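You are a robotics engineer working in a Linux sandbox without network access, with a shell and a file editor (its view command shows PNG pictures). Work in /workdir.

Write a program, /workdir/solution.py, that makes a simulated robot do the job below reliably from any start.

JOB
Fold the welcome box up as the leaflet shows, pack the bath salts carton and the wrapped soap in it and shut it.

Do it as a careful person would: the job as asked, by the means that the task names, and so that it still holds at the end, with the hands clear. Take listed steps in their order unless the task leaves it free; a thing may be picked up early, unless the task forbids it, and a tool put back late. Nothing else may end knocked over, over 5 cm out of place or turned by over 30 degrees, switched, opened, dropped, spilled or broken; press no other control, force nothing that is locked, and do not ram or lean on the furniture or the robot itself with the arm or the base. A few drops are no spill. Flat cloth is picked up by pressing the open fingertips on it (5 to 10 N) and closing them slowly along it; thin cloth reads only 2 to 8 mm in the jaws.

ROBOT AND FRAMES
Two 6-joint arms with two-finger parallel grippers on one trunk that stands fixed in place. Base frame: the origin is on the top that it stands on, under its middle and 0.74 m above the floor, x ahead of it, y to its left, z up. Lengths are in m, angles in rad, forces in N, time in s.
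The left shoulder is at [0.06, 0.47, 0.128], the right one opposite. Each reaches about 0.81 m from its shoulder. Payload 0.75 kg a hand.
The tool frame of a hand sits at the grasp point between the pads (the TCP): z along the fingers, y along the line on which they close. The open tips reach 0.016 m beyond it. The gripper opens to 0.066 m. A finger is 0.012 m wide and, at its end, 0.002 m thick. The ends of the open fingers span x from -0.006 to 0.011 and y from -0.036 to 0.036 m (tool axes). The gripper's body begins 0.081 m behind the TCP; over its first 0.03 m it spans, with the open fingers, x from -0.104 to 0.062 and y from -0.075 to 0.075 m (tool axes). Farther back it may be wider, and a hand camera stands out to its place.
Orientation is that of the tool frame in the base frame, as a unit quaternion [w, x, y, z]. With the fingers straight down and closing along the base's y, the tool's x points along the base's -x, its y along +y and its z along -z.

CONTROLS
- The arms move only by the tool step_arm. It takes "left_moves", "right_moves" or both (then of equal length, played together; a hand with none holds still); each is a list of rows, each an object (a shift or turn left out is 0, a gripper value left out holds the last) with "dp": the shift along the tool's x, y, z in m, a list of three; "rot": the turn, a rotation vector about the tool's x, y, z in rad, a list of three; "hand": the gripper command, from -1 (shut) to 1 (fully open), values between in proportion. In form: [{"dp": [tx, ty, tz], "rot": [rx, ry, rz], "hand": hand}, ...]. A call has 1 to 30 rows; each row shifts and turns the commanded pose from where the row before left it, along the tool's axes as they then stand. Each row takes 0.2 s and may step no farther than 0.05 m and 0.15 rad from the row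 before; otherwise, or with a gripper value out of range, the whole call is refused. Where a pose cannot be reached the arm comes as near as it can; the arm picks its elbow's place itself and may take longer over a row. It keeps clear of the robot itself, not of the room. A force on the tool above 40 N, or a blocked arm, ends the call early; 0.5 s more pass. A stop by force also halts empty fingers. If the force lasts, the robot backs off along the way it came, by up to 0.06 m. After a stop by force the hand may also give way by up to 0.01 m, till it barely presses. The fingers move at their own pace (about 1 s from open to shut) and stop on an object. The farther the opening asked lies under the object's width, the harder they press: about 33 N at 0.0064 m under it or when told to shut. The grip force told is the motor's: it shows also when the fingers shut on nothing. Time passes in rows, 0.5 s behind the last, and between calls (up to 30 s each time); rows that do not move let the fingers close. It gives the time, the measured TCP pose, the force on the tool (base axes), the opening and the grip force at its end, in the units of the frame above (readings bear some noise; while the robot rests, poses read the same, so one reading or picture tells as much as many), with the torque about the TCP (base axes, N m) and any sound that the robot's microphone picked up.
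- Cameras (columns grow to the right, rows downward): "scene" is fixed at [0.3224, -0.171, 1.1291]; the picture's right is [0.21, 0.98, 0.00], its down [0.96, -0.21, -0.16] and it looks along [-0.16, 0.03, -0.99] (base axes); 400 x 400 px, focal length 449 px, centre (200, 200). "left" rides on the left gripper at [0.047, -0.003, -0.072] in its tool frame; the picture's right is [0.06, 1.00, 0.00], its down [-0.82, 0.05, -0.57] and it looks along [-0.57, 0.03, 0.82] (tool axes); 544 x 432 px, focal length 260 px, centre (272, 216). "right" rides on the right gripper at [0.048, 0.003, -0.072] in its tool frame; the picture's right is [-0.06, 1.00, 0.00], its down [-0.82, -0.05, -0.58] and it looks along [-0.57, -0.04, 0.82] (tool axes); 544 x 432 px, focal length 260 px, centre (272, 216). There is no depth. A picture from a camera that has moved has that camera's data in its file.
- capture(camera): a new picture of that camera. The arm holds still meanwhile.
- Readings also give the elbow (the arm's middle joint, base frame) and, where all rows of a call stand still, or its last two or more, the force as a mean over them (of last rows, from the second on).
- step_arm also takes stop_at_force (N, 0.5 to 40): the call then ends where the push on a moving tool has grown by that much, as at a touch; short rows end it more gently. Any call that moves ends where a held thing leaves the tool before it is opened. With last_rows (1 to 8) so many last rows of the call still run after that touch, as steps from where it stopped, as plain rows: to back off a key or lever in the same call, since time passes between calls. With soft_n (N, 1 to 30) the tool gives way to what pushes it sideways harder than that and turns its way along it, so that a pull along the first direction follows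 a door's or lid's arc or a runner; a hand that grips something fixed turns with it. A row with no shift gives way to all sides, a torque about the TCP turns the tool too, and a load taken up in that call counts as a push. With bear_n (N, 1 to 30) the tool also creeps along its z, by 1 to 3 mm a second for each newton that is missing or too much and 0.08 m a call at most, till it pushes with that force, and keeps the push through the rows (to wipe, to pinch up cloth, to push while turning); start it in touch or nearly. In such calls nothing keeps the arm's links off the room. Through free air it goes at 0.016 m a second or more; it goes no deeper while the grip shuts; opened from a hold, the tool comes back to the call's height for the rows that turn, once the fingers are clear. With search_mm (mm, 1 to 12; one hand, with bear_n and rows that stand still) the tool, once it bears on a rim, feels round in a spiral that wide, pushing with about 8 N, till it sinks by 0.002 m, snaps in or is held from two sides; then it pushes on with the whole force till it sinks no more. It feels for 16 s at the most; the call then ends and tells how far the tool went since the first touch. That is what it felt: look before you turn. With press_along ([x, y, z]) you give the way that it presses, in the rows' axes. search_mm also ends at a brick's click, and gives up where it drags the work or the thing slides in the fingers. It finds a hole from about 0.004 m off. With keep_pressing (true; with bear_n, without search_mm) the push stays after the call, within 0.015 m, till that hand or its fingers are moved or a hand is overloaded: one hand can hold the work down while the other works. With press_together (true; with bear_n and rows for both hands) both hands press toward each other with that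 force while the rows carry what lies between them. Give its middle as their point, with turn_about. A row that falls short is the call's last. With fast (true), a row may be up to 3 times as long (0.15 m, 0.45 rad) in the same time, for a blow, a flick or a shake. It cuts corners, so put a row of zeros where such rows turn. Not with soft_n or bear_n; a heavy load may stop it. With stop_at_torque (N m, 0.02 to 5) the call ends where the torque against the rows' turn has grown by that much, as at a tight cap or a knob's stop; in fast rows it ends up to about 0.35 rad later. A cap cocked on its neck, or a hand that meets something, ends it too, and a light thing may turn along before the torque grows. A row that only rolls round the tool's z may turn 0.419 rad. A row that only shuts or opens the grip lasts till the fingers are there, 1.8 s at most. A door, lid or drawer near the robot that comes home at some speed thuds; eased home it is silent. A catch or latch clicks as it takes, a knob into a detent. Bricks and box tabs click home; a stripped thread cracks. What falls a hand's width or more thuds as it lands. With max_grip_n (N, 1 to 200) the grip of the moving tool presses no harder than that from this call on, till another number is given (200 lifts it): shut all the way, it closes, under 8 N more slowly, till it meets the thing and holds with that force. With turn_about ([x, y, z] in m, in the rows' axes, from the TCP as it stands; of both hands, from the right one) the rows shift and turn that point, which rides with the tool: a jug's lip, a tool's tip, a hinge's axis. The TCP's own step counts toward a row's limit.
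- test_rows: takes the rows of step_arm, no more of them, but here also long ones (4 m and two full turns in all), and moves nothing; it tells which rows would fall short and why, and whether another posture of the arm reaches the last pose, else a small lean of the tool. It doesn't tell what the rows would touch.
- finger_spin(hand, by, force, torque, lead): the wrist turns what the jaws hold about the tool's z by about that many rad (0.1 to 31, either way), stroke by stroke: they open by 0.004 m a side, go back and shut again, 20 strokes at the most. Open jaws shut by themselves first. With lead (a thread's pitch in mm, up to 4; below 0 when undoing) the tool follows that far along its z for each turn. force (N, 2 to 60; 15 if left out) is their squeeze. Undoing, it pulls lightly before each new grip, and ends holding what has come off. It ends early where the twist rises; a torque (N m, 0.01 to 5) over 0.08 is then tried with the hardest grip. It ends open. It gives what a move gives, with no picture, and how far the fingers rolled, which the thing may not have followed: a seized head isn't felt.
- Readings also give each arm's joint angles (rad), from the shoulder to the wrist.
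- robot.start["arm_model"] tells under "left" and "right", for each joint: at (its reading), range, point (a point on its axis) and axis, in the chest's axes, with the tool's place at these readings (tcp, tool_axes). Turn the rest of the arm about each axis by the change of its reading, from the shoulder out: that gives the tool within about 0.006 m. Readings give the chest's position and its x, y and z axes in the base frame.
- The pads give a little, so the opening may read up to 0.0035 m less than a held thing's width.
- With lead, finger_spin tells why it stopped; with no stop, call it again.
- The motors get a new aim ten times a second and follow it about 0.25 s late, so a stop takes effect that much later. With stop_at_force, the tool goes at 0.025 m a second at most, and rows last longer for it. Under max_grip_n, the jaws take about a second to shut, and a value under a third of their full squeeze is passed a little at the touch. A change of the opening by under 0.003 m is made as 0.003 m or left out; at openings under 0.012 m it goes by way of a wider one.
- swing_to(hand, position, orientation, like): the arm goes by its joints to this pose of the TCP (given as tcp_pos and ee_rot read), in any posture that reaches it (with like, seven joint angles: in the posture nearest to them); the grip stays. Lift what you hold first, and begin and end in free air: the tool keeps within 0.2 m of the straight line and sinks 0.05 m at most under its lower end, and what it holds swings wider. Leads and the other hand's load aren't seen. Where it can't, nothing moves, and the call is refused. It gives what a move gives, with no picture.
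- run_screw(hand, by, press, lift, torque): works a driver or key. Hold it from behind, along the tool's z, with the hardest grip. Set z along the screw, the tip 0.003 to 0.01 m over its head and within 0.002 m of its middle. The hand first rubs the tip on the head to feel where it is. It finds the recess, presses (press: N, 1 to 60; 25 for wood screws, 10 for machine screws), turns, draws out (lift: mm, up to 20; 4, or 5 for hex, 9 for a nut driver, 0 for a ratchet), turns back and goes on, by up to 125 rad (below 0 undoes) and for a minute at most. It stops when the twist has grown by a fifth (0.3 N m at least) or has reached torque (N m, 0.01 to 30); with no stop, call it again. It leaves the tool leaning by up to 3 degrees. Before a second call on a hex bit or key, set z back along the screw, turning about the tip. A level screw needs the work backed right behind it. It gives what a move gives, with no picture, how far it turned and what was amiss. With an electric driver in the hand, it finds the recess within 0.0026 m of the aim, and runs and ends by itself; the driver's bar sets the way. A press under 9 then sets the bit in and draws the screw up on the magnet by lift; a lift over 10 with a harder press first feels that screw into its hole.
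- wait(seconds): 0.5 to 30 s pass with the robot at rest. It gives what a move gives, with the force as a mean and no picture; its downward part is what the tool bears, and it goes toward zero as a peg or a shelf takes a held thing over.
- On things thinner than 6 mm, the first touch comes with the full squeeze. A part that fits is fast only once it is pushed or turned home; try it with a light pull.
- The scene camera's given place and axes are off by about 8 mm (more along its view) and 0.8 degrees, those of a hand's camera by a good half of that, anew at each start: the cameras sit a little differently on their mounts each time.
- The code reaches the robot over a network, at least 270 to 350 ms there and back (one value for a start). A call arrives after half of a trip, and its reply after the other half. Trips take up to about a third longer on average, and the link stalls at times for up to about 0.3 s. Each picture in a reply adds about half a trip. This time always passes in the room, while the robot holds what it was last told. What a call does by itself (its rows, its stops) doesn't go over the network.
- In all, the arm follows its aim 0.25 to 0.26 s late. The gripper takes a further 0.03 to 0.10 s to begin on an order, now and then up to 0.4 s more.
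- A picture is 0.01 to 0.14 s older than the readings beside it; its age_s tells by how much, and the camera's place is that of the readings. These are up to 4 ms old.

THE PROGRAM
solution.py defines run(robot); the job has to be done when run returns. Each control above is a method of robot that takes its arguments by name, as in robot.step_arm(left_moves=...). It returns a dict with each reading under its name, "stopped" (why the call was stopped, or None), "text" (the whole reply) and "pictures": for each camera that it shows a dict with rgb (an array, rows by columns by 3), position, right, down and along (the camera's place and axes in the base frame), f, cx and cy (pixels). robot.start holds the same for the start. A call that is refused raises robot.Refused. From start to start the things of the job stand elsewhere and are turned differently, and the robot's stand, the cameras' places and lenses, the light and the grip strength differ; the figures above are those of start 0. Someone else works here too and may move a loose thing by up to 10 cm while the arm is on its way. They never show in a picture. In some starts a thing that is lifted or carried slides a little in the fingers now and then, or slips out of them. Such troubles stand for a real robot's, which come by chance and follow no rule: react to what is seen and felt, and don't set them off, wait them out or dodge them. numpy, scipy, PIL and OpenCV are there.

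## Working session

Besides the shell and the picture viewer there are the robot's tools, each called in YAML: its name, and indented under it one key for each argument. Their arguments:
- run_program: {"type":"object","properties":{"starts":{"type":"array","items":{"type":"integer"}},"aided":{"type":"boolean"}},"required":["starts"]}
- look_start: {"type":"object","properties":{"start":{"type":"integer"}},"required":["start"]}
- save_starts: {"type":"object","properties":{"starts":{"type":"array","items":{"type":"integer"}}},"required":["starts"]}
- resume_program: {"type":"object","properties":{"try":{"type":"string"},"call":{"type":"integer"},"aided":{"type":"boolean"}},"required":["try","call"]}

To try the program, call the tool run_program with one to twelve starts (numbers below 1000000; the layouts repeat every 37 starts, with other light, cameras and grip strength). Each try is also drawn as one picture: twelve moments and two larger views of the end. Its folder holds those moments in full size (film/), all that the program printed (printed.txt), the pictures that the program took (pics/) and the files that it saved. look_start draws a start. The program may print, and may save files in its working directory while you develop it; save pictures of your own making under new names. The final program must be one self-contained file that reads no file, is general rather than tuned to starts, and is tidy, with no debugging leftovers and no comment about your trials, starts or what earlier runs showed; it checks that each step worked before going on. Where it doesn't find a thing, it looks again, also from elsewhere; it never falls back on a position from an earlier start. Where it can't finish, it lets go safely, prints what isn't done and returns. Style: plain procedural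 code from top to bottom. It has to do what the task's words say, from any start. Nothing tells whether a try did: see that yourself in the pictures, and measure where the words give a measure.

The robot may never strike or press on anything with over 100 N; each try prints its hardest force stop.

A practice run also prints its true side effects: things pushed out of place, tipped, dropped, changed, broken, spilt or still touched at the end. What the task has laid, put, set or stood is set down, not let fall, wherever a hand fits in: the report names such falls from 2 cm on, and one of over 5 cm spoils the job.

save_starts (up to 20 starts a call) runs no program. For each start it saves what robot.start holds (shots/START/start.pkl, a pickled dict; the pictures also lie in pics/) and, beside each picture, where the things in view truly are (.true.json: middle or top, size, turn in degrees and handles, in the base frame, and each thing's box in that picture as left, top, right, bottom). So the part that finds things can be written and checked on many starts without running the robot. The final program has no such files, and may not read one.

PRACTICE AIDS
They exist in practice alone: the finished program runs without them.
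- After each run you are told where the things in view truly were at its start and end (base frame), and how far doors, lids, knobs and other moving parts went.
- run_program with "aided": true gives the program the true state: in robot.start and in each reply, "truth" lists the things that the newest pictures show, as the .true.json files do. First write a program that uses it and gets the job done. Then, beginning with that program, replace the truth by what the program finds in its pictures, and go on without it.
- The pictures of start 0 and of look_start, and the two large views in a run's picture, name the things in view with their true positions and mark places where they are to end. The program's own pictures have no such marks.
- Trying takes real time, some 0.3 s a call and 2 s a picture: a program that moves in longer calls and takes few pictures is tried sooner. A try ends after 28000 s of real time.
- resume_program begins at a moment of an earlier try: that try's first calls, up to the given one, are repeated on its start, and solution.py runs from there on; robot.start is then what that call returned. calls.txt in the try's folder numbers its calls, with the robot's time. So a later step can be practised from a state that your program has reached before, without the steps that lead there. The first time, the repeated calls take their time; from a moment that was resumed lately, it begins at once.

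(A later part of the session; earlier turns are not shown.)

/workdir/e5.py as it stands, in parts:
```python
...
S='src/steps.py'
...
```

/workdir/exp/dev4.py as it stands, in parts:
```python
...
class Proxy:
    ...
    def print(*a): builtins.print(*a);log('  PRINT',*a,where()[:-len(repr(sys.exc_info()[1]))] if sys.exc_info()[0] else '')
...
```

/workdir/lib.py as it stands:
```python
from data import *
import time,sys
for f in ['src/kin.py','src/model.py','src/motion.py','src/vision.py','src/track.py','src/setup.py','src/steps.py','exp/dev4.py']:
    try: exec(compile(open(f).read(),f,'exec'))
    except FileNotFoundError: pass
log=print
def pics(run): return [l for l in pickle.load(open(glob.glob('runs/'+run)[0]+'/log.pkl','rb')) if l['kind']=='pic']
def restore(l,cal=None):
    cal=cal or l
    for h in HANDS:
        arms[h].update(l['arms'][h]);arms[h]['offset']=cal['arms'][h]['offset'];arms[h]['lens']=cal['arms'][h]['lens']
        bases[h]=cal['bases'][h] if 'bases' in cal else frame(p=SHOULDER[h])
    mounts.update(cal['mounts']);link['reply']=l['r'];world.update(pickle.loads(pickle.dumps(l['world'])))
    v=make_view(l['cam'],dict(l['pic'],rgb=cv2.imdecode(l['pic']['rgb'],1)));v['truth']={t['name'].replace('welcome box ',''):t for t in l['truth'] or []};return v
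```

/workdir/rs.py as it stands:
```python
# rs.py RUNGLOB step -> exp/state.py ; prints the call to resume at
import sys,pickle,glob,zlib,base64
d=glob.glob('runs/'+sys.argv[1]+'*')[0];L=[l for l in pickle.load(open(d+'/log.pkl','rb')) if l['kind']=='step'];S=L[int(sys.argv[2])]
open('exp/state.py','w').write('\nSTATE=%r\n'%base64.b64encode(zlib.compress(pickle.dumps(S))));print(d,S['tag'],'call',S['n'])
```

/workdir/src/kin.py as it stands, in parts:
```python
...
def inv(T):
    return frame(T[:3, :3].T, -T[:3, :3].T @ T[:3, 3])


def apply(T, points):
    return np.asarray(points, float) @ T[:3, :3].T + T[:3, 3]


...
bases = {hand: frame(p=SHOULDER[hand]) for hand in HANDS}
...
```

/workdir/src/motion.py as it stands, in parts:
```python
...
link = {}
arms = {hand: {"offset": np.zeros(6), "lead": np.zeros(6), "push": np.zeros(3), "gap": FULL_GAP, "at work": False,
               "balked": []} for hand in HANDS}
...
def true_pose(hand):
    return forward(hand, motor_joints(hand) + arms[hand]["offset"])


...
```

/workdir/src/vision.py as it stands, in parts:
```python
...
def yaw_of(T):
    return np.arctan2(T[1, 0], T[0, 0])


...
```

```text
truly, at the end (base frame, m): welcome box middle [0.268, 0.007, 0.001], turned 90.0 degrees; bath salts carton middle [0.278, -0.06, 0.027], turned 180.0 degrees; welcome box inside top [0.264, 0.007, 0.002], turned 90.0 degrees; wrapped soap middle [0.281, -0.01, 0.026], turned 180.0 degrees; welcome box left lid wing middle [0.203, -0.092, 0.114], turned to 0.6 degrees (shut 90.0, open 0.0); welcome box right lid wing middle [0.203, 0.106, 0.114], turned to -1.3 degrees (shut 90.0, open 0.0); welcome box left wall top middle [0.268, -0.077, 0.058], turned to 87.7 degrees (shut 90.0, open 0.0); welcome box right wall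 top middle [0.269, 0.091, 0.058], turned to 87.6 degrees (shut 90.0, open 0.0); welcome box tuck flap middle [0.19, 0.007, 0.191], turned to 0.0 degrees (shut 90.0, open 0.0); welcome box left outer wall middle [0.268, -0.079, 0.03], turned to 89.6 degrees (shut 90.0, open 0.0); welcome box left inner wall middle [0.268, -0.075, 0.03], turned to 92.6 degrees (shut 90.0, open 0.0); welcome box right outer wall middle [0.269, 0.093, 0.03], turned to 89.6 degrees (shut 90.0, open 0.0); welcome box right inner wall middle [0.269, 0.088, 0.03], turned to 92.8 degrees (shut 90.0, open 0.0); welcome box lid middle [0.203, 0.007, 0.112], turned to -8.7 degrees (shut 90.0, open 0.0); welcome box front wall middle [0.324, 0.007, 0.029], turned to 89.3 degrees (shut 90.0, open 0.0); welcome box back wall middle [0.212, 0.007, 0.03], turned to 89.6 degrees (shut 90.0, open 0.0)
truly, parts that move: welcome box left front ear turns from 90 (shut) to 0 (open) degrees: -0 at the start, -20.3 to 146.8 on the way, 89.5 at the end; welcome box front wall turns from 90 (shut) to 0 (open) degrees: 0 at the start, -27.1 to 149.9 on the way, 89.3 at the end; welcome box left outer wall turns from 90 (shut) to 0 (open) degrees: -0 at the start, -0.1 to 90.5 on the way, 89.6 at the end; welcome box left wall top turns from 90 (shut) to 0 (open) degrees: 0 at the start, 0 to 101 on the way, 87.7 at the end; welcome box left inner wall turns from 90 (shut) to 0 (open) degrees: 0 at the start, 0 to 109.2 on the way, 92.6 at the end; welcome box right front ear turns from 90 (shut) to 0 (open) degrees: -0 at the start, -20.3 to 146.7 on the way, 89.5 at the end; welcome box left back ear turns from 90 (shut) to 0 (open) degrees: 0 at the start, -1.3 to 149.4 on the way, 89.5 at the end; welcome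 box right outer wall turns from 90 (shut) to 0 (open) degrees: -0 at the start, -1.4 to 90.4 on the way, 89.6 at the end
bath salts carton packed: staged drop
bath salts carton packed: the bath salts carton is not seen where it was
wrapped soap packed: the right hand missed the wrapped soap
wrapped soap packed: staged drop
wrapped soap packed: stopped in row 3 (right hand): the force on the tool passed its limit at 40 N (the readings are from after the stop); the commanded pose is now the measured one
wrapped soap packed: the wrapped soap is not seen where it was
wrapped soap packed: the wrapped soap is not seen where it was
wrapped soap packed: the wrapped soap is not seen where it was
wrapped soap packed: the wrapped soap is not seen where it was
wrapped soap packed: the wrapped soap is not seen where it was

start 313: the program ran to its end; ended at 1410 s after 902 calls; force stops 0; side effects: hk salts was dropped, not set down; bath salts carton was let fall 8 cm into its place; picture: runs/095_start313/film.png
truly, at the start (base frame, m): welcome box middle [0.21, 0.074, 0.001], turned 77.0 degrees; bath salts carton middle [0.189, -0.228, 0.009], turned -24.0 degrees; welcome box inside top [0.206, 0.075, 0.002], turned 77.0 degrees; wrapped soap middle [0.049, -0.148, 0.009], turned -16.0 degrees; welcome box front wall middle [0.292, 0.056, 0.001], turned to 0.0 degrees (shut 90.0, open 0.0); welcome box right front ear middle [0.314, 0.161, 0.001], turned to -0.0 degrees (shut 90.0, open 0.0); welcome box left front ear middle [0.266, -0.049, 0.001], turned to -0.0 degrees (shut 90.0, open 0.0); welcome box right outer wall middle [0.235, 0.186, 0.001], turned to -0.0 degrees (shut 90.0, open 0.0); welcome box right wall top middle [0.242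, 0.216, 0.001], turned to 0.0 degrees (shut 90.0, open 0.0); welcome box left outer wall middle [0.184, -0.037, 0.001], turned to -0.0 degrees (shut 90.0, open 0.0); welcome box right inner wall middle [0.249, 0.246, 0.001], turned to 0.0 degrees (shut 90.0, open 0.0); welcome box left inner wall middle [0.171, -0.097, 0.001], turned to 0.0 degrees (shut 90.0, open 0.0); welcome box left wall top middle [0.177, -0.067, 0.001], turned to 0.0 degrees (shut 90.0, open 0.0); welcome box back wall middle [0.127, 0.093, 0.001], turned to -0.0 degrees (shut 90.0, open 0.0); welcome box right back ear middle [0.153, 0.198, 0.001], turned to 0.0 degrees (shut 90.0, open 0.0); welcome box left back ear middle [0.105, -0.013, 0.001], turned to 0.0 degrees (shut 90.0, open 0.0)
truly, at the end (base frame, m): welcome box right wall top middle [0.254, 0.081, 0.058], turned to 87.4 degrees (shut 90.0, open 0.0); welcome box left wall top middle [0.253, -0.086, 0.058], turned to 87.3 degrees (shut 90.0, open 0.0); welcome box right lid wing middle [0.255, 0.072, 0.035], turned to 97.1 degrees (shut 90.0, open 0.0); welcome box left lid wing middle [0.254, -0.077, 0.035], turned to 97.7 degrees (shut 90.0, open 0.0); welcome box right outer wall middle [0.254, 0.084, 0.03], turned to 89.6 degrees (shut 90.0, open 0.0); welcome box left outer wall middle [0.253, -0.089, 0.03], turned to 89.5 degrees (shut 90.0, open 0.0); welcome box right inner wall middle [0.254, 0.079, 0.03], turned to 92.6 degrees (shut 90.0, open 0.0); welcome box left inner wall middle [0.253, -0.083, 0.03], turned to 92.2 degrees (shut 90.0, open 0.0); welcome box lid middle [0.254, -0.002, 0.056], turned to 91.0 degrees (shut 90.0, open 0.0); welcome box front wall middle [0.31, -0.003, 0.029], turned to 89.3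 degrees (shut 90.0, open 0.0); welcome box tuck flap middle [0.308, -0.003, 0.028], turned to 88.5 degrees (shut 90.0, open 0.0); welcome box back wall middle [0.198, -0.002, 0.03], turned to 91.1 degrees (shut 90.0, open 0.0)
truly, parts that move: welcome box front wall turns from 90 (shut) to 0 (open) degrees: 0 at the start, -32.4 to 152.1 on the way, 89.3 at the end; welcome box right front ear turns from 90 (shut) to 0 (open) degrees: -0 at the start, -26.8 to 146.2 on the way, 89.5 at the end; welcome box left front ear turns from 90 (shut) to 0 (open) degrees: -0 at the start, -26.8 to 146.9 on the way, 89.5 at the end; welcome box right outer wall turns from 90 (shut) to 0 (open) degrees: -0 at the start, -1.1 to 90.4 on the way, 89.6 at the end; welcome box right wall top turns from 90 (shut) to 0 (open) degrees: 0 at the start, 0 to 102 on the way, 87.4 at the end; welcome box left outer wall turns from 90 (shut) to 0 (open) degrees: -0 at the start, -2.4 to 90.5 on the way, 89.5 at the end; welcome box right inner wall turns from 90 (shut) to 0 (open) degrees: 0 at the start, 0 to 108.2 on the way, 92.6 at the end; welcome box left inner wall turns from 90 (shut) to 0 (open) degrees: 0 at the start, 0 to 109.2 on the way, 92.2 at the end
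bath salts carton packed: staged drop
wrapped soap packed: staged drop
wrapped soap packed: staged drop

start 315: the program ran to its end; ended at 1306 s after 815 calls; force stops 0; side effects: hk bar was dropped, not set down; wrapped soap was let fall 8 cm into its place; picture: runs/095_start315/film.png
truly, at the start (base frame, m): welcome box middle [0.198, 0.174, 0.001], turned 119.0 degrees; bath salts carton middle [0.239, -0.264, 0.009], turned 85.0 degrees; welcome box inside top [0.195, 0.172, 0.002], turned 119.0 degrees; wrapped soap middle [0.151, -0.193, 0.009], turned 14.0 degrees; welcome box left inner wall middle [0.285, 0.022, 0.001], turned to 0.0 degrees (shut 90.0, open 0.0); welcome box left front ear middle [0.324, 0.121, 0.001], turned to -0.0 degrees (shut 90.0, open 0.0); welcome box front wall middle [0.272, 0.216, 0.001], turned to 0.0 degrees (shut 90.0, open 0.0); welcome box left outer wall middle [0.255, 0.075, 0.001], turned to -0.0 degrees (shut 90.0, open 0.0); welcome box left wall top middle [0.27, 0.048, 0.001], turned to 0.0 degrees (shut 90.0, open 0.0); welcome box left back ear middle [0.179, 0.04, 0.001], turned to 0.0 degrees (shut 90.0, open 0.0); welcome box right front ear middle [0.217, 0.309, 0.001], turned to -0.0 degrees (shut 90.0, open 0.0); welcome box back wall middle [0.125, 0.133, 0.001], turned to -0.0 degrees (shut 90.0, open 0.0); welcome box right outer wall middle [0.142, 0.274, 0.001], turned to -0.0 degrees (shut 90.0, open 0.0); welcome box left lid wing middle [0.099, 0.005, 0.001], turned to 0.0 degrees (shut 90.0, open 0.0); welcome box right wall top middle [0.127, 0.301, 0.001], turned to 0.0 degrees (shut 90.0, open 0.0); welcome box right back ear middle [0.073, 0.228, 0.001],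 turned to 0.0 degrees (shut 90.0, open 0.0)
truly, at the end (base frame, m): welcome box right wall top middle [0.254, 0.079, 0.058], turned to 88.1 degrees (shut 90.0, open 0.0); welcome box left wall top middle [0.265, -0.088, 0.058], turned to 88.2 degrees (shut 90.0, open 0.0); welcome box left lid wing middle [0.265, -0.079, 0.035], turned to 97.3 degrees (shut 90.0, open 0.0); welcome box right lid wing middle [0.255, 0.071, 0.035], turned to 97.1 degrees (shut 90.0, open 0.0); welcome box left outer wall middle [0.265, -0.09, 0.03], turned to 89.5 degrees (shut 90.0, open 0.0); welcome box right outer wall middle [0.254, 0.082, 0.03], turned to 89.6 degrees (shut 90.0, open 0.0); welcome box right inner wall middle [0.254, 0.077, 0.03], turned to 91.8 degrees (shut 90.0, open 0.0); welcome box left inner wall middle [0.265, -0.085, 0.03], turned to 91.1 degrees (shut 90.0, open 0.0); welcome box lid middle [0.259, -0.004, 0.056], turned to 91.0 degrees (shut 90.0, open 0.0); welcome box front wall middle [0.316, 0.0, 0.029], turned to 89.3 degrees (shut 90.0, open 0.0); welcome box back wall middle [0.204, -0.008, 0.03], turned to 91.2 degrees (shut 90.0, open 0.0)
truly, parts that move: welcome box left inner wall turns from 90 (shut) to 0 (open) degrees: 0 at the start, 0 to 97.3 on the way, 91.1 at the end; welcome box left front ear turns from 90 (shut) to 0 (open) degrees: -0 at the start, -22.4 to 145.3 on the way, 89.5 at the end; welcome box front wall turns from 90 (shut) to 0 (open) degrees: 0 at the start, -32 to 150.7 on the way, 89.3 at the end; welcome box left outer wall turns from 90 (shut) to 0 (open) degrees: -0 at the start, -0.1 to 90.5 on the way, 89.5 at the end; welcome box left wall top turns from 90 (shut) to 0 (open) degrees: 0 at the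 start, 0 to 101.4 on the way, 88.2 at the end; welcome box left back ear turns from 90 (shut) to 0 (open) degrees: 0 at the start, -0.1 to 149.1 on the way, 89.5 at the end; welcome box right front ear turns from 90 (shut) to 0 (open) degrees: -0 at the start, -22.4 to 146.6 on the way, 89.5 at the end; welcome box back wall turns from 90 (shut) to 0 (open) degrees: -0 at the start, -0.4 to 141 on the way, 91.2 at the end
bath salts carton packed: staged drop
wrapped soap packed: staged drop

start 310: the program ran to its end; ended at 1372 s after 927 calls; force stops 0; side effects: hk bar was dropped, not set down; wrapped soap was let fall 6 cm into its place; picture: runs/095_start310/film.png
truly, at the start (base frame, m): welcome box middle [0.102, -0.184, 0.001], turned -65.0 degrees; bath salts carton middle [0.196, 0.146, 0.009], turned 87.0 degrees; welcome box inside top [0.106, -0.183, 0.002], turned -65.0 degrees; wrapped soap middle [0.293, 0.124, 0.009], turned 3.0 degrees; welcome box left lid wing middle [0.215, -0.024, 0.001], turned to 0.0 degrees (shut 90.0, open 0.0); leaflet middle [0.474, -0.004, 0.133], turned -87.0 degrees; welcome box tuck flap middle [0.328, -0.08, 0.001], turned to -0.0 degrees (shut 90.0, open 0.0); welcome box lid middle [0.255, -0.114, 0.001], turned to -0.0 degrees (shut 90.0, open 0.0); welcome box left back ear middle [0.132, -0.052, 0.001], turned to 0.0 degrees (shut 90.0, open 0.0); welcome box back wall middle [0.179, -0.149, 0.001], turned to -0.0 degrees (shut 90.0, open 0.0); welcome box right lid wing middle [0.298, -0.203, 0.001], turned to 0.0 degrees (shut 90.0, open 0.0); welcome box right back ear middle [0.223, -0.248, 0.001], turned to 0.0 degrees (shut 90.0, open 0.0); welcome box left outer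 wall middle [0.054, -0.08, 0.001], turned to -0.0 degrees (shut 90.0, open 0.0); welcome box left wall top middle [0.041, -0.053, 0.001], turned to 0.0 degrees (shut 90.0, open 0.0); welcome box left inner wall middle [0.029, -0.025, 0.001], turned to 0.0 degrees (shut 90.0, open 0.0); welcome box right inner wall middle [0.176, -0.344, 0.001], turned to 0.0 degrees (shut 90.0, open 0.0)
truly, at the end (base frame, m): welcome box middle [0.191, 0.0, 0.001], turned -95.0 degrees; bath salts carton middle [0.194, -0.032, 0.011], turned 174.0 degrees; welcome box inside top [0.195, 0.0, 0.002], turned -95.0 degrees; wrapped soap middle [0.188, 0.07, 0.026], turned -6.0 degrees; welcome box right lid wing middle [0.251, -0.104, 0.113], turned to -0.1 degrees (shut 90.0, open 0.0); welcome box left lid wing middle [0.268, 0.093, 0.113], turned to -1.0 degrees (shut 90.0, open 0.0); welcome box left wall top middle [0.197, 0.084, 0.058], turned to 89.2 degrees (shut 90.0, open 0.0); welcome box right wall top middle [0.184, -0.083, 0.058], turned to 87.6 degrees (shut 90.0, open 0.0); welcome box left outer wall middle [0.198, 0.086, 0.03], turned to 89.6 degrees (shut 90.0, open 0.0); welcome box right outer wall middle [0.184, -0.086, 0.03], turned to 89.6 degrees (shut 90.0, open 0.0); welcome box left inner wall middle [0.197, 0.081, 0.03], turned to 91.1 degrees (shut 90.0, open 0.0); welcome box right inner wall middle [0.184, -0.081, 0.03], turned to 92.6 degrees (shut 90.0, open 0.0); welcome box tuck flap middle [0.277, -0.007, 0.19], turned to -0.2 degrees (shut 90.0, open 0.0); welcome box lid middle [0.259, -0.005, 0.112], turned to -11.9 degrees (shut 90.0, open 0.0); welcome box front wall middle [0.134, 0.005, 0.029], turned to 89.0 degrees (shut 90.0, open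 0.0); welcome box back wall middle [0.247, -0.004, 0.03], turned to 89.3 degrees (shut 90.0, open 0.0)
truly, parts that move: welcome box left lid wing turns from 90 (shut) to 0 (open) degrees: 0 at the start, -1.2 to 0.7 on the way, -1 at the end; welcome box tuck flap turns from 90 (shut) to 0 (open) degrees: -0 at the start, -0.2 to 0.3 on the way, -0.2 at the end; welcome box lid turns from 90 (shut) to 0 (open) degrees: -0 at the start, -27.2 to 4.5 on the way, -11.9 at the end; welcome box left back ear turns from 90 (shut) to 0 (open) degrees: 0 at the start, 0 to 148.2 on the way, 89.5 at the end; welcome box back wall turns from 90 (shut) to 0 (open) degrees: -0 at the start, -0.5 to 140.7 on the way, 89.3 at the end; welcome box right lid wing turns from 90 (shut) to 0 (open) degrees: 0 at the start, -0.1 to 0.4 on the way, -0.1 at the end; welcome box right back ear turns from 90 (shut) to 0 (open) degrees: 0 at the start, -0.4 to 148 on the way, 89.5 at the end; welcome box left outer wall turns from 90 (shut) to 0 (open) degrees: -0 at the start, -0 to 90.5 on the way, 89.6 at the end
bath salts carton packed: staged drop
wrapped soap packed: staged drop
wrapped soap packed: the left hand missed the wrapped soap
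wrapped soap packed: the left hand missed the wrapped soap
wrapped soap packed: the wrapped soap is not seen where it was
wrapped soap packed: the wrapped soap is not seen where it was
wrapped soap packed: the wrapped soap is not seen where it was
wrapped soap packed: the wrapped soap is not seen where it was

start 314: the program ran to its end; ended at 1498 s after 920 calls; force stops 0; side effects: hk salts was dropped, not set down; bath salts carton was let fall 6 cm into its place; picture: runs/095_start314/film.png
truly, at the start (base frame, m): welcome box middle [0.071, -0.152, 0.001], turned -96.0 degrees; bath salts carton middle [0.16, 0.084, 0.009], turned 109.0 degrees; welcome box inside top [0.075, -0.152, 0.002], turned -96.0 degrees; wrapped soap middle [0.387, 0.046, 0.009], turned 29.0 degrees; welcome box left lid wing middle [0.25, -0.07, 0.001], turned to 0.0 degrees (shut 90.0, open 0.0); leaflet middle [0.523, -0.247, 0.133], turned -89.0 degrees; welcome box left back ear middle [0.164, -0.052, 0.001], turned to 0.0 degrees (shut 90.0, open 0.0); welcome box lid middle [0.238, -0.168, 0.001], turned to -0.0 degrees (shut 90.0, open 0.0); welcome box tuck flap middle [0.318, -0.176, 0.001], turned to -0.0 degrees (shut 90.0, open 0.0); welcome box back wall middle [0.155, -0.16, 0.001], turned to -0.0 degrees (shut 90.0, open 0.0); welcome box left wall top middle [0.085, -0.007, 0.001], turned to 0.0 degrees (shut 90.0, open 0.0); welcome box left inner wall middle [0.088, 0.023, 0.001], turned to 0.0 degrees (shut 90.0, open 0.0); welcome box left outer wall middle [0.082, -0.038, 0.001], turned to -0.0 degrees (shut 90.0, open 0.0); welcome box right lid wing middle [0.23, -0.266, 0.001], turned to 0.0 degrees (shut 90.0, open 0.0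); welcome box left front ear middle [-0.001, -0.036, 0.001], turned to -0.0 degrees (shut 90.0, open 0.0); guest shampoo miniature middle [0.44, 0.25, 0.028], turned 171.0 degrees
truly, at the end (base frame, m): welcome box middle [0.191, -0.004, 0.001], turned -92.0 degrees; bath salts carton middle [0.183, 0.03, 0.027], turned 178.0 degrees; welcome box inside top [0.195, -0.005, 0.002], turned -92.0 degrees; wrapped soap middle [0.184, 0.055, 0.065], turned -1.0 degrees; welcome box right lid wing middle [0.254, -0.105, 0.114], turned to 0.4 degrees (shut 90.0, open 0.0); welcome box left lid wing middle [0.26, 0.093, 0.114], turned to -1.3 degrees (shut 90.0, open 0.0); welcome box left wall top middle [0.193, 0.079, 0.058], turned to 88.9 degrees (shut 90.0, open 0.0); welcome box right wall top middle [0.189, -0.088, 0.058], turned to 87.6 degrees (shut 90.0, open 0.0); welcome box left outer wall middle [0.194, 0.082, 0.03], turned to 89.6 degrees (shut 90.0, open 0.0); welcome box right outer wall middle [0.189, -0.09, 0.03], turned to 89.6 degrees (shut 90.0, open 0.0); welcome box tuck flap middle [0.27, -0.007, 0.191], turned to 0.0 degrees (shut 90.0, open 0.0); welcome box left inner wall middle [0.193, 0.077, 0.03], turned to 91.4 degrees (shut 90.0, open 0.0); welcome box right inner wall middle [0.189, -0.086, 0.03], turned to 92.7 degrees (shut 90.0, open 0.0); welcome box lid middle [0.257, -0.006, 0.112], turned to -8.7 degrees (shut 90.0, open 0.0); welcome box front wall middle [0.135, -0.003, 0.029], turned to 89.2 degrees (shut 90.0, open 0.0); welcome box back wall middle [0.248, -0.006, 0.03], turned to 89.3 degrees (shut 90.0, open 0.0)
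truly, parts that move: welcome box left lid wing turns from 90 (shut) to 0 (open) degrees: 0 at the start, -3.2 to 0.7 on the way, -1.3 at the end; welcome box left back ear turns from 90 (shut) to 0 (open) degrees: 0 at the start, -1.3 to 147.5 on the way, 89.5 at the end; welcome box lid turns from 90 (shut) to 0 (open) degrees: -0 at the start, -21.8 to 4.4 on the way, -8.7 at the end; welcome box tuck flap turns from 90 (shut) to 0 (open) degrees: -0 at the start, -0 to -0 on the way, 0 at the end; welcome box back wall turns from 90 (shut) to 0 (open) degrees: -0 at the start, -0.1 to 141.3 on the way, 89.3 at the end; welcome box left wall top turns from 90 (shut) to 0 (open) degrees: 0 at the start, -0.1 to 103.3 on the way, 88.9 at the end; welcome box left inner wall turns from 90 (shut) to 0 (open) degrees: 0 at the start, 0 to 97.5 on the way, 91.4 at the end; welcome box left outer wall turns from 90 (shut) to 0 (open) degrees: -0 at the start, -1.2 to 90.4 on the way, 89.6 at the end
bath salts carton packed: staged drop
bath salts carton packed: the bath salts carton is not seen where it was
bath salts carton packed: the bath salts carton is not seen where it was
bath salts carton packed: the bath salts carton is not seen where it was
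wrapped soap packed: staged drop
items apart: the left hand came down on something at the wrapped soap
items apart: the bath salts carton is not seen where it was
items apart: the left hand came down on something at the wrapped soap
items apart: the bath salts carton is not seen where it was

start 317: the program ran to its end; ended at 1296 s after 794 calls; force stops 0; side effects: hk salts was dropped, not set down; bath salts carton was let fall 6 cm into its place; picture: runs/095_start317/film.png
truly, at the start (base frame, m): welcome box middle [0.067, -0.164, 0.001], turned -119.0 degrees; bath salts carton middle [0.151, 0.249, 0.009], turned 121.0 degrees; welcome box inside top [0.071, -0.166, 0.002], turned -119.0 degrees; wrapped soap middle [0.328, 0.15, 0.009], turned -42.0 degrees; leaflet middle [0.528, -0.262, 0.133], turned -91.0 degrees; welcome box tuck flap middle [0.285, -0.284, 0.001], turned to -0.0 degrees (shut 90.0, open 0.0); welcome box left lid wing middle [0.264, -0.16, 0.001], turned to 0.0 degrees (shut 90.0, open 0.0); welcome box lid middle [0.214, -0.245, 0.001], turned to -0.0 degrees (shut 90.0, open 0.0); welcome box left back ear middle [0.192, -0.11, 0.001], turned to 0.0 degrees (shut 90.0, open 0.0); welcome box back wall middle [0.141, -0.205, 0.001], turned to -0.0 degrees (shut 90.0, open 0.0); welcome box right lid wing middle [0.168, -0.333, 0.001], turned to 0.0 degrees (shut 90.0, open 0.0); welcome box left inner wall middle [0.152, -0.011, 0.001], turned to 0.0 degrees (shut 90.0, open 0.0); welcome box left wall top middle [0.137, -0.037, 0.001], turned to 0.0 degrees (shut 90.0, open 0.0); welcome box left outer wall middle [0.123, -0.064, 0.001], turned to -0.0 degrees (shut 90.0, open 0.0); welcome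 box right back ear middle [0.088, -0.299, 0.001], turned to 0.0 degrees (shut 90.0, open 0.0); welcome box left front ear middle [0.047, -0.03, 0.001], turned to -0.0 degrees (shut 90.0, open 0.0)
truly, at the end (base frame, m): welcome box middle [0.191, -0.005, 0.001], turned -94.0 degrees; bath salts carton middle [0.192, 0.101, 0.025], turned -8.0 degrees; welcome box inside top [0.195, -0.006, 0.002], turned -94.0 degrees; wrapped soap middle [0.329, 0.242, 0.009], turned -44.0 degrees; welcome box left lid wing middle [0.268, 0.088, 0.113], turned to -1.2 degrees (shut 90.0, open 0.0); welcome box right lid wing middle [0.252, -0.109, 0.113], turned to 0.5 degrees (shut 90.0, open 0.0); welcome box left wall top middle [0.197, 0.078, 0.058], turned to 88.4 degrees (shut 90.0, open 0.0); welcome box right wall top middle [0.185, -0.089, 0.058], turned to 87.5 degrees (shut 90.0, open 0.0); welcome box left outer wall middle [0.197, 0.08, 0.03], turned to 89.6 degrees (shut 90.0, open 0.0); welcome box left inner wall middle [0.197, 0.076, 0.03], turned to 92.0 degrees (shut 90.0, open 0.0); welcome box right outer wall middle [0.184, -0.091, 0.03], turned to 89.6 degrees (shut 90.0, open 0.0); welcome box right inner wall middle [0.185, -0.087, 0.03], turned to 92.9 degrees (shut 90.0, open 0.0); welcome box tuck flap middle [0.277, -0.012, 0.19], turned to 0.0 degrees (shut 90.0, open 0.0); welcome box right back ear middle [0.216, -0.091, 0.028], turned to 89.5 degrees (shut 90.0, open 0.0); welcome box lid middle [0.26, -0.011, 0.112], turned to -11.5 degrees (shut 90.0, open 0.0); welcome box front wall middle [0.135, -0.001, 0.029], turned to 89.0 degrees (shut 90.0, open 0.0)
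truly, parts that move: welcome box tuck flap turns from 90 (shut) to 0 (open) degrees: -0 at the start, -0 to 0.1 on the way, 0 at the end; welcome box left lid wing turns from 90 (shut) to 0 (open) degrees: 0 at the start, -4.9 to 0.8 on the way, -1.2 at the end; welcome box lid turns from 90 (shut) to 0 (open) degrees: -0 at the start, -26.3 to 4.9 on the way, -11.5 at the end; welcome box left back ear turns from 90 (shut) to 0 (open) degrees: 0 at the start, 0 to 147.9 on the way, 89.5 at the end; welcome box back wall turns from 90 (shut) to 0 (open) degrees: -0 at the start, -0.4 to 140.7 on the way, 88.9 at the end; welcome box right lid wing turns from 90 (shut) to 0 (open) degrees: 0 at the start, 0 to 0.9 on the way, 0.5 at the end; welcome box left inner wall turns from 90 (shut) to 0 (open) degrees: 0 at the start, -0.1 to 108.7 on the way, 92 at the end; welcome box left wall top turns from 90 (shut) to 0 (open) degrees: 0 at the start, -0.1 to 103.4 on the way, 88.4 at the end
bath salts carton packed: staged drop
bath salts carton packed: the bath salts carton is not seen where it was
bath salts carton packed: the bath salts carton is not seen where it was
bath salts carton packed: the bath salts carton is not seen where it was
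bath salts carton packed: the bath salts carton is not seen where it was
bath salts carton packed: the bath salts carton is not seen where it was
bath salts carton packed: the bath salts carton is not seen where it was

start 328: the program ran to its end; ended at 1571 s after 997 calls; force stops 3, the hardest at 45 N; side effects: hk salts was dropped, not set down; hk bar was dropped, not set down; bath salts carton was let fall 8 cm into its place; wrapped soap was let fall 7 cm into its place; picture: runs/095_start328/film.png
truly, at the start (base frame, m): welcome box middle [0.034, -0.189, 0.001], turned -111.0 degrees; bath salts carton middle [0.131, 0.118, 0.009], turned 22.0 degrees; welcome box inside top [0.038, -0.19, 0.002], turned -111.0 degrees; wrapped soap middle [0.348, 0.056, 0.009], turned 54.0 degrees; welcome box left lid wing middle [0.228, -0.158, 0.001], turned to 0.0 degrees (shut 90.0, open 0.0); welcome box left back ear middle [0.151, -0.118, 0.001], turned to 0.0 degrees (shut 90.0, open 0.0); welcome box left inner wall middle [0.098, -0.025, 0.001], turned to 0.0 degrees (shut 90.0, open 0.0); welcome box left wall top middle [0.087, -0.053, 0.001], turned to 0.0 degrees (shut 90.0, open 0.0); welcome box left outer wall middle [0.076, -0.082, 0.001], turned to -0.0 degrees (shut 90.0, open 0.0); welcome box tuck flap middle [0.266, -0.278, 0.001], turned to -0.0 degrees (shut 90.0, open 0.0); welcome box lid middle [0.191, -0.249, 0.001], turned to -0.0 degrees (shut 90.0, open 0.0); leaflet middle [0.534, -0.198, 0.133], turned -91.0 degrees; welcome box right lid wing middle [0.157, -0.342, 0.001], turned to 0.0 degrees (shut 90.0, open 0.0); welcome box back wall middle [0.113, -0.219, 0.001], turned to -0.0 degrees (shut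 90.0, open 0.0); guest shampoo miniature middle [0.44, 0.25, 0.028], turned 171.0 degrees; welcome box left front ear middle [-0.004, -0.058, 0.001], turned to -0.0 degrees (shut 90.0, open 0.0)
truly, at the end (base frame, m): welcome box middle [0.203, -0.019, 0.001], turned -89.0 degrees; bath salts carton middle [0.194, 0.03, 0.011], turned 0.0 degrees; welcome box right wall top middle [0.204, -0.102, 0.058], turned to 89.5 degrees (shut 90.0, open 0.0); welcome box left wall top middle [0.202, 0.065, 0.058], turned to 89.6 degrees (shut 90.0, open 0.0); welcome box right lid wing middle [0.201, -0.093, 0.043], turned to 97.5 degrees (shut 90.0, open 0.0); welcome box right outer wall middle [0.204, -0.105, 0.03], turned to 89.5 degrees (shut 90.0, open 0.0); welcome box right inner wall middle [0.204, -0.1, 0.03], turned to 90.0 degrees (shut 90.0, open 0.0); welcome box left lid wing middle [0.199, 0.049, 0.045], turned to 116.6 degrees (shut 90.0, open 0.0); welcome box tuck flap middle [0.149, -0.019, 0.044], turned to 95.5 degrees (shut 90.0, open 0.0); welcome box left outer wall middle [0.202, 0.067, 0.03], turned to 89.5 degrees (shut 90.0, open 0.0); welcome box lid middle [0.203, -0.019, 0.064], turned to 83.4 degrees (shut 90.0, open 0.0); welcome box left inner wall middle [0.202, 0.062, 0.03], turned to 90.2 degrees (shut 90.0, open 0.0); welcome box front wall middle [0.147, -0.019, 0.029], turned to 89.4 degrees (shut 90.0, open 0.0); welcome box back wall middle [0.258, -0.018, 0.03], turned to 90.9 degrees (shut 90.0, open 0.0); guest shampoo miniature middle [0.44, 0.25, 0.028], turned 171.0 degrees
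truly, parts that move: welcome box left lid wing turns from 90 (shut) to 0 (open) degrees: 0 at the start, -5.3 to 170.2 on the way, 116.6 at the end; welcome box left back ear turns from 90 (shut) to 0 (open) degrees: 0 at the start, 0 to 144.2 on the way, 89.5 at the end; welcome box left inner wall turns from 90 (shut) to 0 (open) degrees: 0 at the start, -0.1 to 96.9 on the way, 90.2 at the end; welcome box left wall top turns from 90 (shut) to 0 (open) degrees: 0 at the start, -0.1 to 102.2 on the way, 89.6 at the end; welcome box left outer wall turns from 90 (shut) to 0 (open) degrees: -0 at the start, -0.2 to 90.5 on the way, 89.5 at the end; welcome box tuck flap turns from 90 (shut) to 0 (open) degrees: -0 at the start, -0 to 120.9 on the way, 95.5 at the end; welcome box lid turns from 90 (shut) to 0 (open) degrees: -0 at the start, -27.3 to 83.5 on the way, 83.4 at the end; welcome box right lid wing turns from 90 (shut) to 0 (open) degrees: 0 at the start, -0.5 to 169.8 on the way, 97.5 at the end
side wall+: no room for the right hand
bath salts carton packed: staged drop
bath salts carton packed: stopped in row 1 (left hand): the force on the tool passed its limit at 45 N (the readings are from after the stop); the commanded pose is now the measured one
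bath salts carton packed: stopped in row 1 (left hand): the force on the tool passed its limit at 41 N (the readings are from after the stop); the commanded pose is now the measured one
wrapped soap packed: staged drop
wing+: stopped in row 4 (left hand): the force on the tool passed its limit at 43 N (the readings are from after the stop); the commanded pose is now the measured one

start 331: the program ran to its end; ended at 1535 s after 949 calls; force stops 2, the hardest at 45 N; side effects: hk salts was dropped, not set down; hk bar was dropped, not set down; bath salts carton was let fall 7 cm into its place; wrapped soap was let fall 7 cm into its place; picture: runs/095_start331/film.png
truly, at the start (base frame, m): welcome box middle [0.093, -0.154, 0.001], turned -87.0 degrees; bath salts carton middle [0.433, 0.156, 0.009], turned -42.0 degrees; welcome box inside top [0.097, -0.154, 0.002], turned -87.0 degrees; wrapped soap middle [0.189, 0.133, 0.009], turned -84.0 degrees; leaflet middle [0.492, -0.232, 0.133], turned -89.0 degrees; welcome box left lid wing middle [0.257, -0.045, 0.001], turned to 0.0 degrees (shut 90.0, open 0.0); welcome box right lid wing middle [0.269, -0.243, 0.001], turned to 0.0 degrees (shut 90.0, open 0.0); welcome box tuck flap middle [0.341, -0.139, 0.001], turned to -0.0 degrees (shut 90.0, open 0.0); guest shampoo miniature middle [0.44, 0.25, 0.028], turned 171.0 degrees; welcome box left back ear middle [0.169, -0.041, 0.001], turned to 0.0 degrees (shut 90.0, open 0.0); welcome box lid middle [0.261, -0.144, 0.001], turned to -0.0 degrees (shut 90.0, open 0.0); welcome box right back ear middle [0.183, -0.257, 0.001], turned to 0.0 degrees (shut 90.0, open 0.0); welcome box back wall middle [0.178, -0.149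, 0.001], turned to -0.0 degrees (shut 90.0, open 0.0); welcome box left inner wall middle [0.083, 0.021, 0.001], turned to 0.0 degrees (shut 90.0, open 0.0); welcome box left wall top middle [0.084, -0.009, 0.001], turned to 0.0 degrees (shut 90.0, open 0.0); welcome box left outer wall middle [0.086, -0.04, 0.001], turned to -0.0 degrees (shut 90.0, open 0.0)
truly, at the end (base frame, m): bath salts carton middle [0.18, 0.036, 0.011], turned 178.0 degrees; welcome box right wall top middle [0.18, -0.097, 0.058], turned to 88.2 degrees (shut 90.0, open 0.0); welcome box left wall top middle [0.186, 0.07, 0.058], turned to 88.5 degrees (shut 90.0, open 0.0); welcome box right lid wing middle [0.18, -0.087, 0.035], turned to 99.8 degrees (shut 90.0, open 0.0); welcome box left lid wing middle [0.184, 0.049, 0.041], turned to 134.0 degrees (shut 90.0, open 0.0); welcome box right outer wall middle [0.18, -0.1, 0.03], turned to 89.5 degrees (shut 90.0, open 0.0); welcome box right inner wall middle [0.18, -0.094, 0.03], turned to 91.1 degrees (shut 90.0, open 0.0); welcome box left outer wall middle [0.187, 0.072, 0.03], turned to 89.5 degrees (shut 90.0, open 0.0); welcome box left inner wall middle [0.186, 0.067, 0.03], turned to 91.3 degrees (shut 90.0, open 0.0); welcome box lid middle [0.183, -0.014, 0.056], turned to 91.0 degrees (shut 90.0, open 0.0); welcome box front wall middle [0.127, -0.012, 0.029], turned to 89.3 degrees (shut 90.0, open 0.0); welcome box back wall middle [0.239, -0.016, 0.03], turned to 91.1 degrees (shut 90.0, open 0.0); guest shampoo miniature middle [0.44, 0.25, 0.028], turned 171.0 degrees; leaflet middle [0.492, -0.232, 0.133], turned -89.0 degrees
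truly, parts that move: welcome box left lid wing turns from 90 (shut) to 0 (open) degrees: 0 at the start, -4.8 to 172 on the way, 134 at the end; welcome box right lid wing turns from 90 (shut) to 0 (open) degrees: 0 at the start, 0 to 172 on the way, 99.8 at the end; welcome box tuck flap turns from 90 (shut) to 0 (open) degrees: -0 at the start, -0 to 121.2 on the way, 88.6 at the end; welcome box left back ear turns from 90 (shut) to 0 (open) degrees: 0 at the start, -0.3 to 147.9 on the way, 89.5 at the end; welcome box lid turns from 90 (shut) to 0 (open) degrees: -0 at the start, -27.6 to 91 on the way, 91 at the end; welcome box right back ear turns from 90 (shut) to 0 (open) degrees: 0 at the start, -0.3 to 146.9 on the way, 89.5 at the end; welcome box back wall turns from 90 (shut) to 0 (open) degrees: -0 at the start, -0.1 to 140.6 on the way, 91.1 at the end; welcome box left inner wall turns from 90 (shut) to 0 (open) degrees: 0 at the start, 0 to 106.3 on the way, 91.3 at the end
bath salts carton packed: staged drop
bath salts carton packed: stopped in row 1 (left hand): the force on the tool passed its limit at 45 N (the readings are from after the stop); the commanded pose is now the measured one
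bath salts carton packed: stopped in row 1 (left hand): the force on the tool passed its limit at 42 N (the readings are from after the stop); the commanded pose is now the measured one
wrapped soap packed: staged drop
```

```bash
cd /workdir; for d in runs/095*; do echo "== $d"; grep -A4 -E "DROP" $d/log.txt | grep -E "DROP|items [ ]|#" | cut -c1-130; done
```

```text
== runs/095_start309
534 DROP bath salts carton [-78. -23. 102.]
541 #15 bath salts carton found bath salts carton t=855 cpu=70 p103
541    items  b(-38,-10,11,89) w(-227,286,9,57)~(-226,283,59)
603 DROP wrapped soap [-61. -17. 102.]
610 #18 wrapped soap found wrapped soap t=952 cpu=79 p119
610    items  b(29,10,11,92)~(30,16,94) w(-58,-5,26,95)
== runs/095_start310
581 DROP bath salts carton [-64. -19. 102.]
588 #16 bath salts carton found bath salts carton t=934 cpu=81 p111
588    items  b(-22,-5,11,96) w(-404,70,9,93)~(-405,67,95)
655 DROP wrapped soap [-65. -16. 102.]
663 #19 wrapped soap found wrapped soap t=1035 cpu=90 p127
663    items  b(32,7,11,88)~(33,5,90) w(-61,-7,26,93)
== runs/095_start311
481 DROP bath salts carton [-98. -22. 102.]
487 #13 bath salts carton found bath salts carton t=797 cpu=72 p96
487    items  b(-144,-21,9,89) w(-210,266,9,115)~(-210,268,115)
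518 DROP bath salts carton [-97. -24. 102.]
525 #15 bath salts carton found bath salts carton t=846 cpu=78 p107
525    items  b(-142,-13,9,90) w(-211,269,9,114)~(-211,271,114)
586 DROP wrapped soap [-58. -17. 102.]
593 #18 wrapped soap found wrapped soap t=944 cpu=88 p123
593    items  b(25,-1,11,90)~(26,3,89) w(-52,-4,11,87)
== runs/095_start312
517 DROP bath salts carton [-86. -23. 101.]
525 #15 bath salts carton found bath salts carton t=838 cpu=62 p100
525    items  b(-67,-10,27,89) w(-327,153,9,0)~(-330,154,5)
614 DROP wrapped soap [-79. -20. 102.]
620 #21 wrapped soap found wrapped soap t=966 cpu=79 p133
620    items  b(-67,-10,27,89)~(-51,-8,91) w(-68,-12,64,89)
== runs/095_start313
539 DROP bath salts carton [-80. -21. 102.]
546 #15 bath salts carton found bath salts carton t=880 cpu=81 p103
546    items  b(-37,-7,11,90) w(-191,272,9,74)~(-190,273,72)
578 DROP wrapped soap [-90. -19. 102.]
585 #17 wrapped soap found wrapped soap t=935 cpu=87 p114
585    items  b(-37,-7,11,90)~(-38,-7,89) w(-137,-7,9,91)
616 DROP wrapped soap [-81. -23. 102.]
623 #19 wrapped soap found wrapped soap t=985 cpu=92 p125
623    items  b(-38,-7,11,90)~(-38,-7,89) w(-132,-4,9,93)
== runs/095_start314
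576 DROP bath salts carton [-58. -21. 102.]
584 #16 bath salts carton found bath salts carton t=987 cpu=93 p108
584    items  b(-36,-10,27,91) w(-237,125,9,121)~(-235,128,121)
703 DROP wrapped soap [-66. -20. 102.]
714 #24 wrapped soap found wrapped soap t=1181 cpu=118 p152
714    items  b(-36,-10,27,91)~(-55,-10,95) w(-64,-9,65,92)
== runs/095_start315
498 DROP bath salts carton [-58. -21. 102.]
505 #14 bath salts carton found bath salts carton t=840 cpu=80 p95
505    items  b(-8,-12,11,91) w(-219,152,9,100)~(-217,156,99)
566 DROP wrapped soap [-55. -17. 102.]
573 #17 wrapped soap found wrapped soap t=936 cpu=89 p111
573    items  b(29,4,11,90)~(30,4,90) w(-23,-9,11,88)
== runs/095_start317
538 DROP bath salts carton [-106.  -25.  102.]
546 #15 bath salts carton found bath salts carton t=929 cpu=90 p100
546    items  b(-106,-7,25,86) w(-257,118,9,50)~(-255,117,51)
== runs/095_start328
616 DROP bath salts carton [-52. -21. 102.]
624 #18 bath salts carton found bath salts carton t=1027 cpu=96 p115
624    items  b(-52,-8,11,91) w(-237,132,9,146)~(-236,131,145)
724 DROP wrapped soap [-70. -20. 102.]
731 #24 wrapped soap found wrapped soap t=1174 cpu=112 p148
731    items  b(-52,-8,11,91)~(-54,-9,90) w(-7,-6,20,86)
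== runs/095_start331
551 DROP bath salts carton [-57. -10. 103.]
559 #15 bath salts carton found bath salts carton t=944 cpu=85 p106
559    items  b(-54,-9,11,91) w(-241,116,9,8)~(-239,117,8)
659 DROP wrapped soap [-72. -19. 102.]
667 #21 wrapped soap found wrapped soap t=1098 cpu=102 p139
667    items  b(-54,-9,11,91)~(-56,-8,90) w(-9,-11,21,87)
```

```bash
cd /workdir && for d in runs/0[6-9]*; do [ -f $d/printed.txt ] && grep -H "left the tool" $d/printed.txt | cut -c6-120; done; echo; echo "tries that reached packing:"; (for d in runs/0[6-8]*; do [ -f $d/log.txt ] && grep -l "packed" $d/log.txt; done) | wc -l
```

```text
067_start70/printed.txt:back wall up: stopped in row 1 (right hand): the held thing left the tool; the commanded po
069_start121/printed.txt:wrapped soap packed: stopped in row 8 (left hand): the held thing left the tool; the comma
069_start128/printed.txt:front wall up: stopped in row 21 (right hand): the held thing left the tool; the commanded
074_start179/printed.txt:wrapped soap packed: stopped in row 6 (left hand): the held thing left the tool; the comma
079_start206/printed.txt:wrapped soap packed: stopped in row 8 (left hand): the held thing left the tool; the comma
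081_start229/printed.txt:front wall up: stopped in row 6 (right hand): the held thing left the tool; the commanded 
082_start229/printed.txt:bath salts carton packed: stopped in row 10 (right hand): the held thing left the tool; th
082_start235/printed.txt:wrapped soap packed: stopped in row 5 (right hand): the held thing left the tool; the comm
082_start243/printed.txt:wrapped soap packed: stopped in row 9 (left hand): the held thing left the tool; the comma
083_start261/printed.txt:bath salts carton packed: stopped in row 5 (left hand): the held thing left the tool; the 
083_start277/printed.txt:bath salts carton packed: stopped in row 14 (left hand): the held thing left the tool; the
083_start277/printed.txt:bath salts carton packed: stopped in row 7 (left hand): the held thing left the tool; the 
089_start297/printed.txt:bath salts carton packed: stopped in row 28 (left hand): the held thing left the tool; the
089_start298/printed.txt:front wall up: stopped in row 11 (left hand): the held thing left the tool; the commanded 

tries that reached packing:
83
```

```bash
cd /workdir && cat > sl.py <<'E'
exec(open('lib.py').read())
import re
for run in '069_start121 074_start179 079_start206 082_start229 082_start235 082_start243 083_start261 083_start277'.split():
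    L=pickle.load(open('runs/'+run+'/log.pkl','rb'))
    for line in open('runs/'+run+'/log.txt'):
        m=re.match(r'(\d+) +PRINT (.*) packed: stopped.*left the tool',line)
        if m:
            n=int(m[1]);S=[l for l in L if 'world' in l and l['n']<=n][-1];M=[l for l in L if l['kind']=='move' and l['n']<=n][-1]
            h='left' if '(left hand)' in line else 'right';bases.update(S['bases']);link['reply']=M['r'];arms[h]['offset']=S['arms'][h]['offset'];B=inv(S['world']['box'])
            nxt=[l for l in L if l['kind']=='step' and l['n']>n and m[2] in l['world']['items']][0];P=B@nxt['world']['items'][m[2]]
            print(run,'from',np.round(apply(B,S['world']['items'][m[2]][:3,3])[:2]*1e3),'hand at',np.round((B@true_pose(h))[:3,3]*1e3),'lands',np.round(P[:2,3]*1e3),round(np.degrees(yaw_of(P))%180),nxt['tag'])
E
python3 sl.py
```

```text
069_start121 from [-192.  185.] hand at [-194.  157.  100.] lands [-192.  177.] 40 wrapped soap packed
074_start179 from [-317.   51.] hand at [-290.   39.   52.] lands [-314.   47.] 6 wrapped soap packed
079_start206 from [-250.  140.] hand at [-239.  124.   99.] lands [-239.  141.] 33 wrapped soap packed
082_start229 from [-241.  126.] hand at [-290.  -27.   82.] lands [-282.    9.] 98 bath salts carton packed
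082_start235 from [-219.  288.] hand at [-227.  268.   97.] lands [-225.  276.] 61 wrapped soap packed
082_start243 from [-255.  125.] hand at [-243.  106.   99.] lands [-240.  117.] 41 wrapped soap packed
083_start261 from [-226.  133.] hand at [-217.  137.   98.] lands [-222.  136.] 34 bath salts carton packed
083_start277 from [-205. -179.] hand at [-210.  -46.   56.] lands [-212.  -73.] 66 bath salts carton packed
083_start277 from [-212.  -73.] hand at [-210.  -37.   57.] lands [-213.  -58.] 69 bath salts carton packed
```

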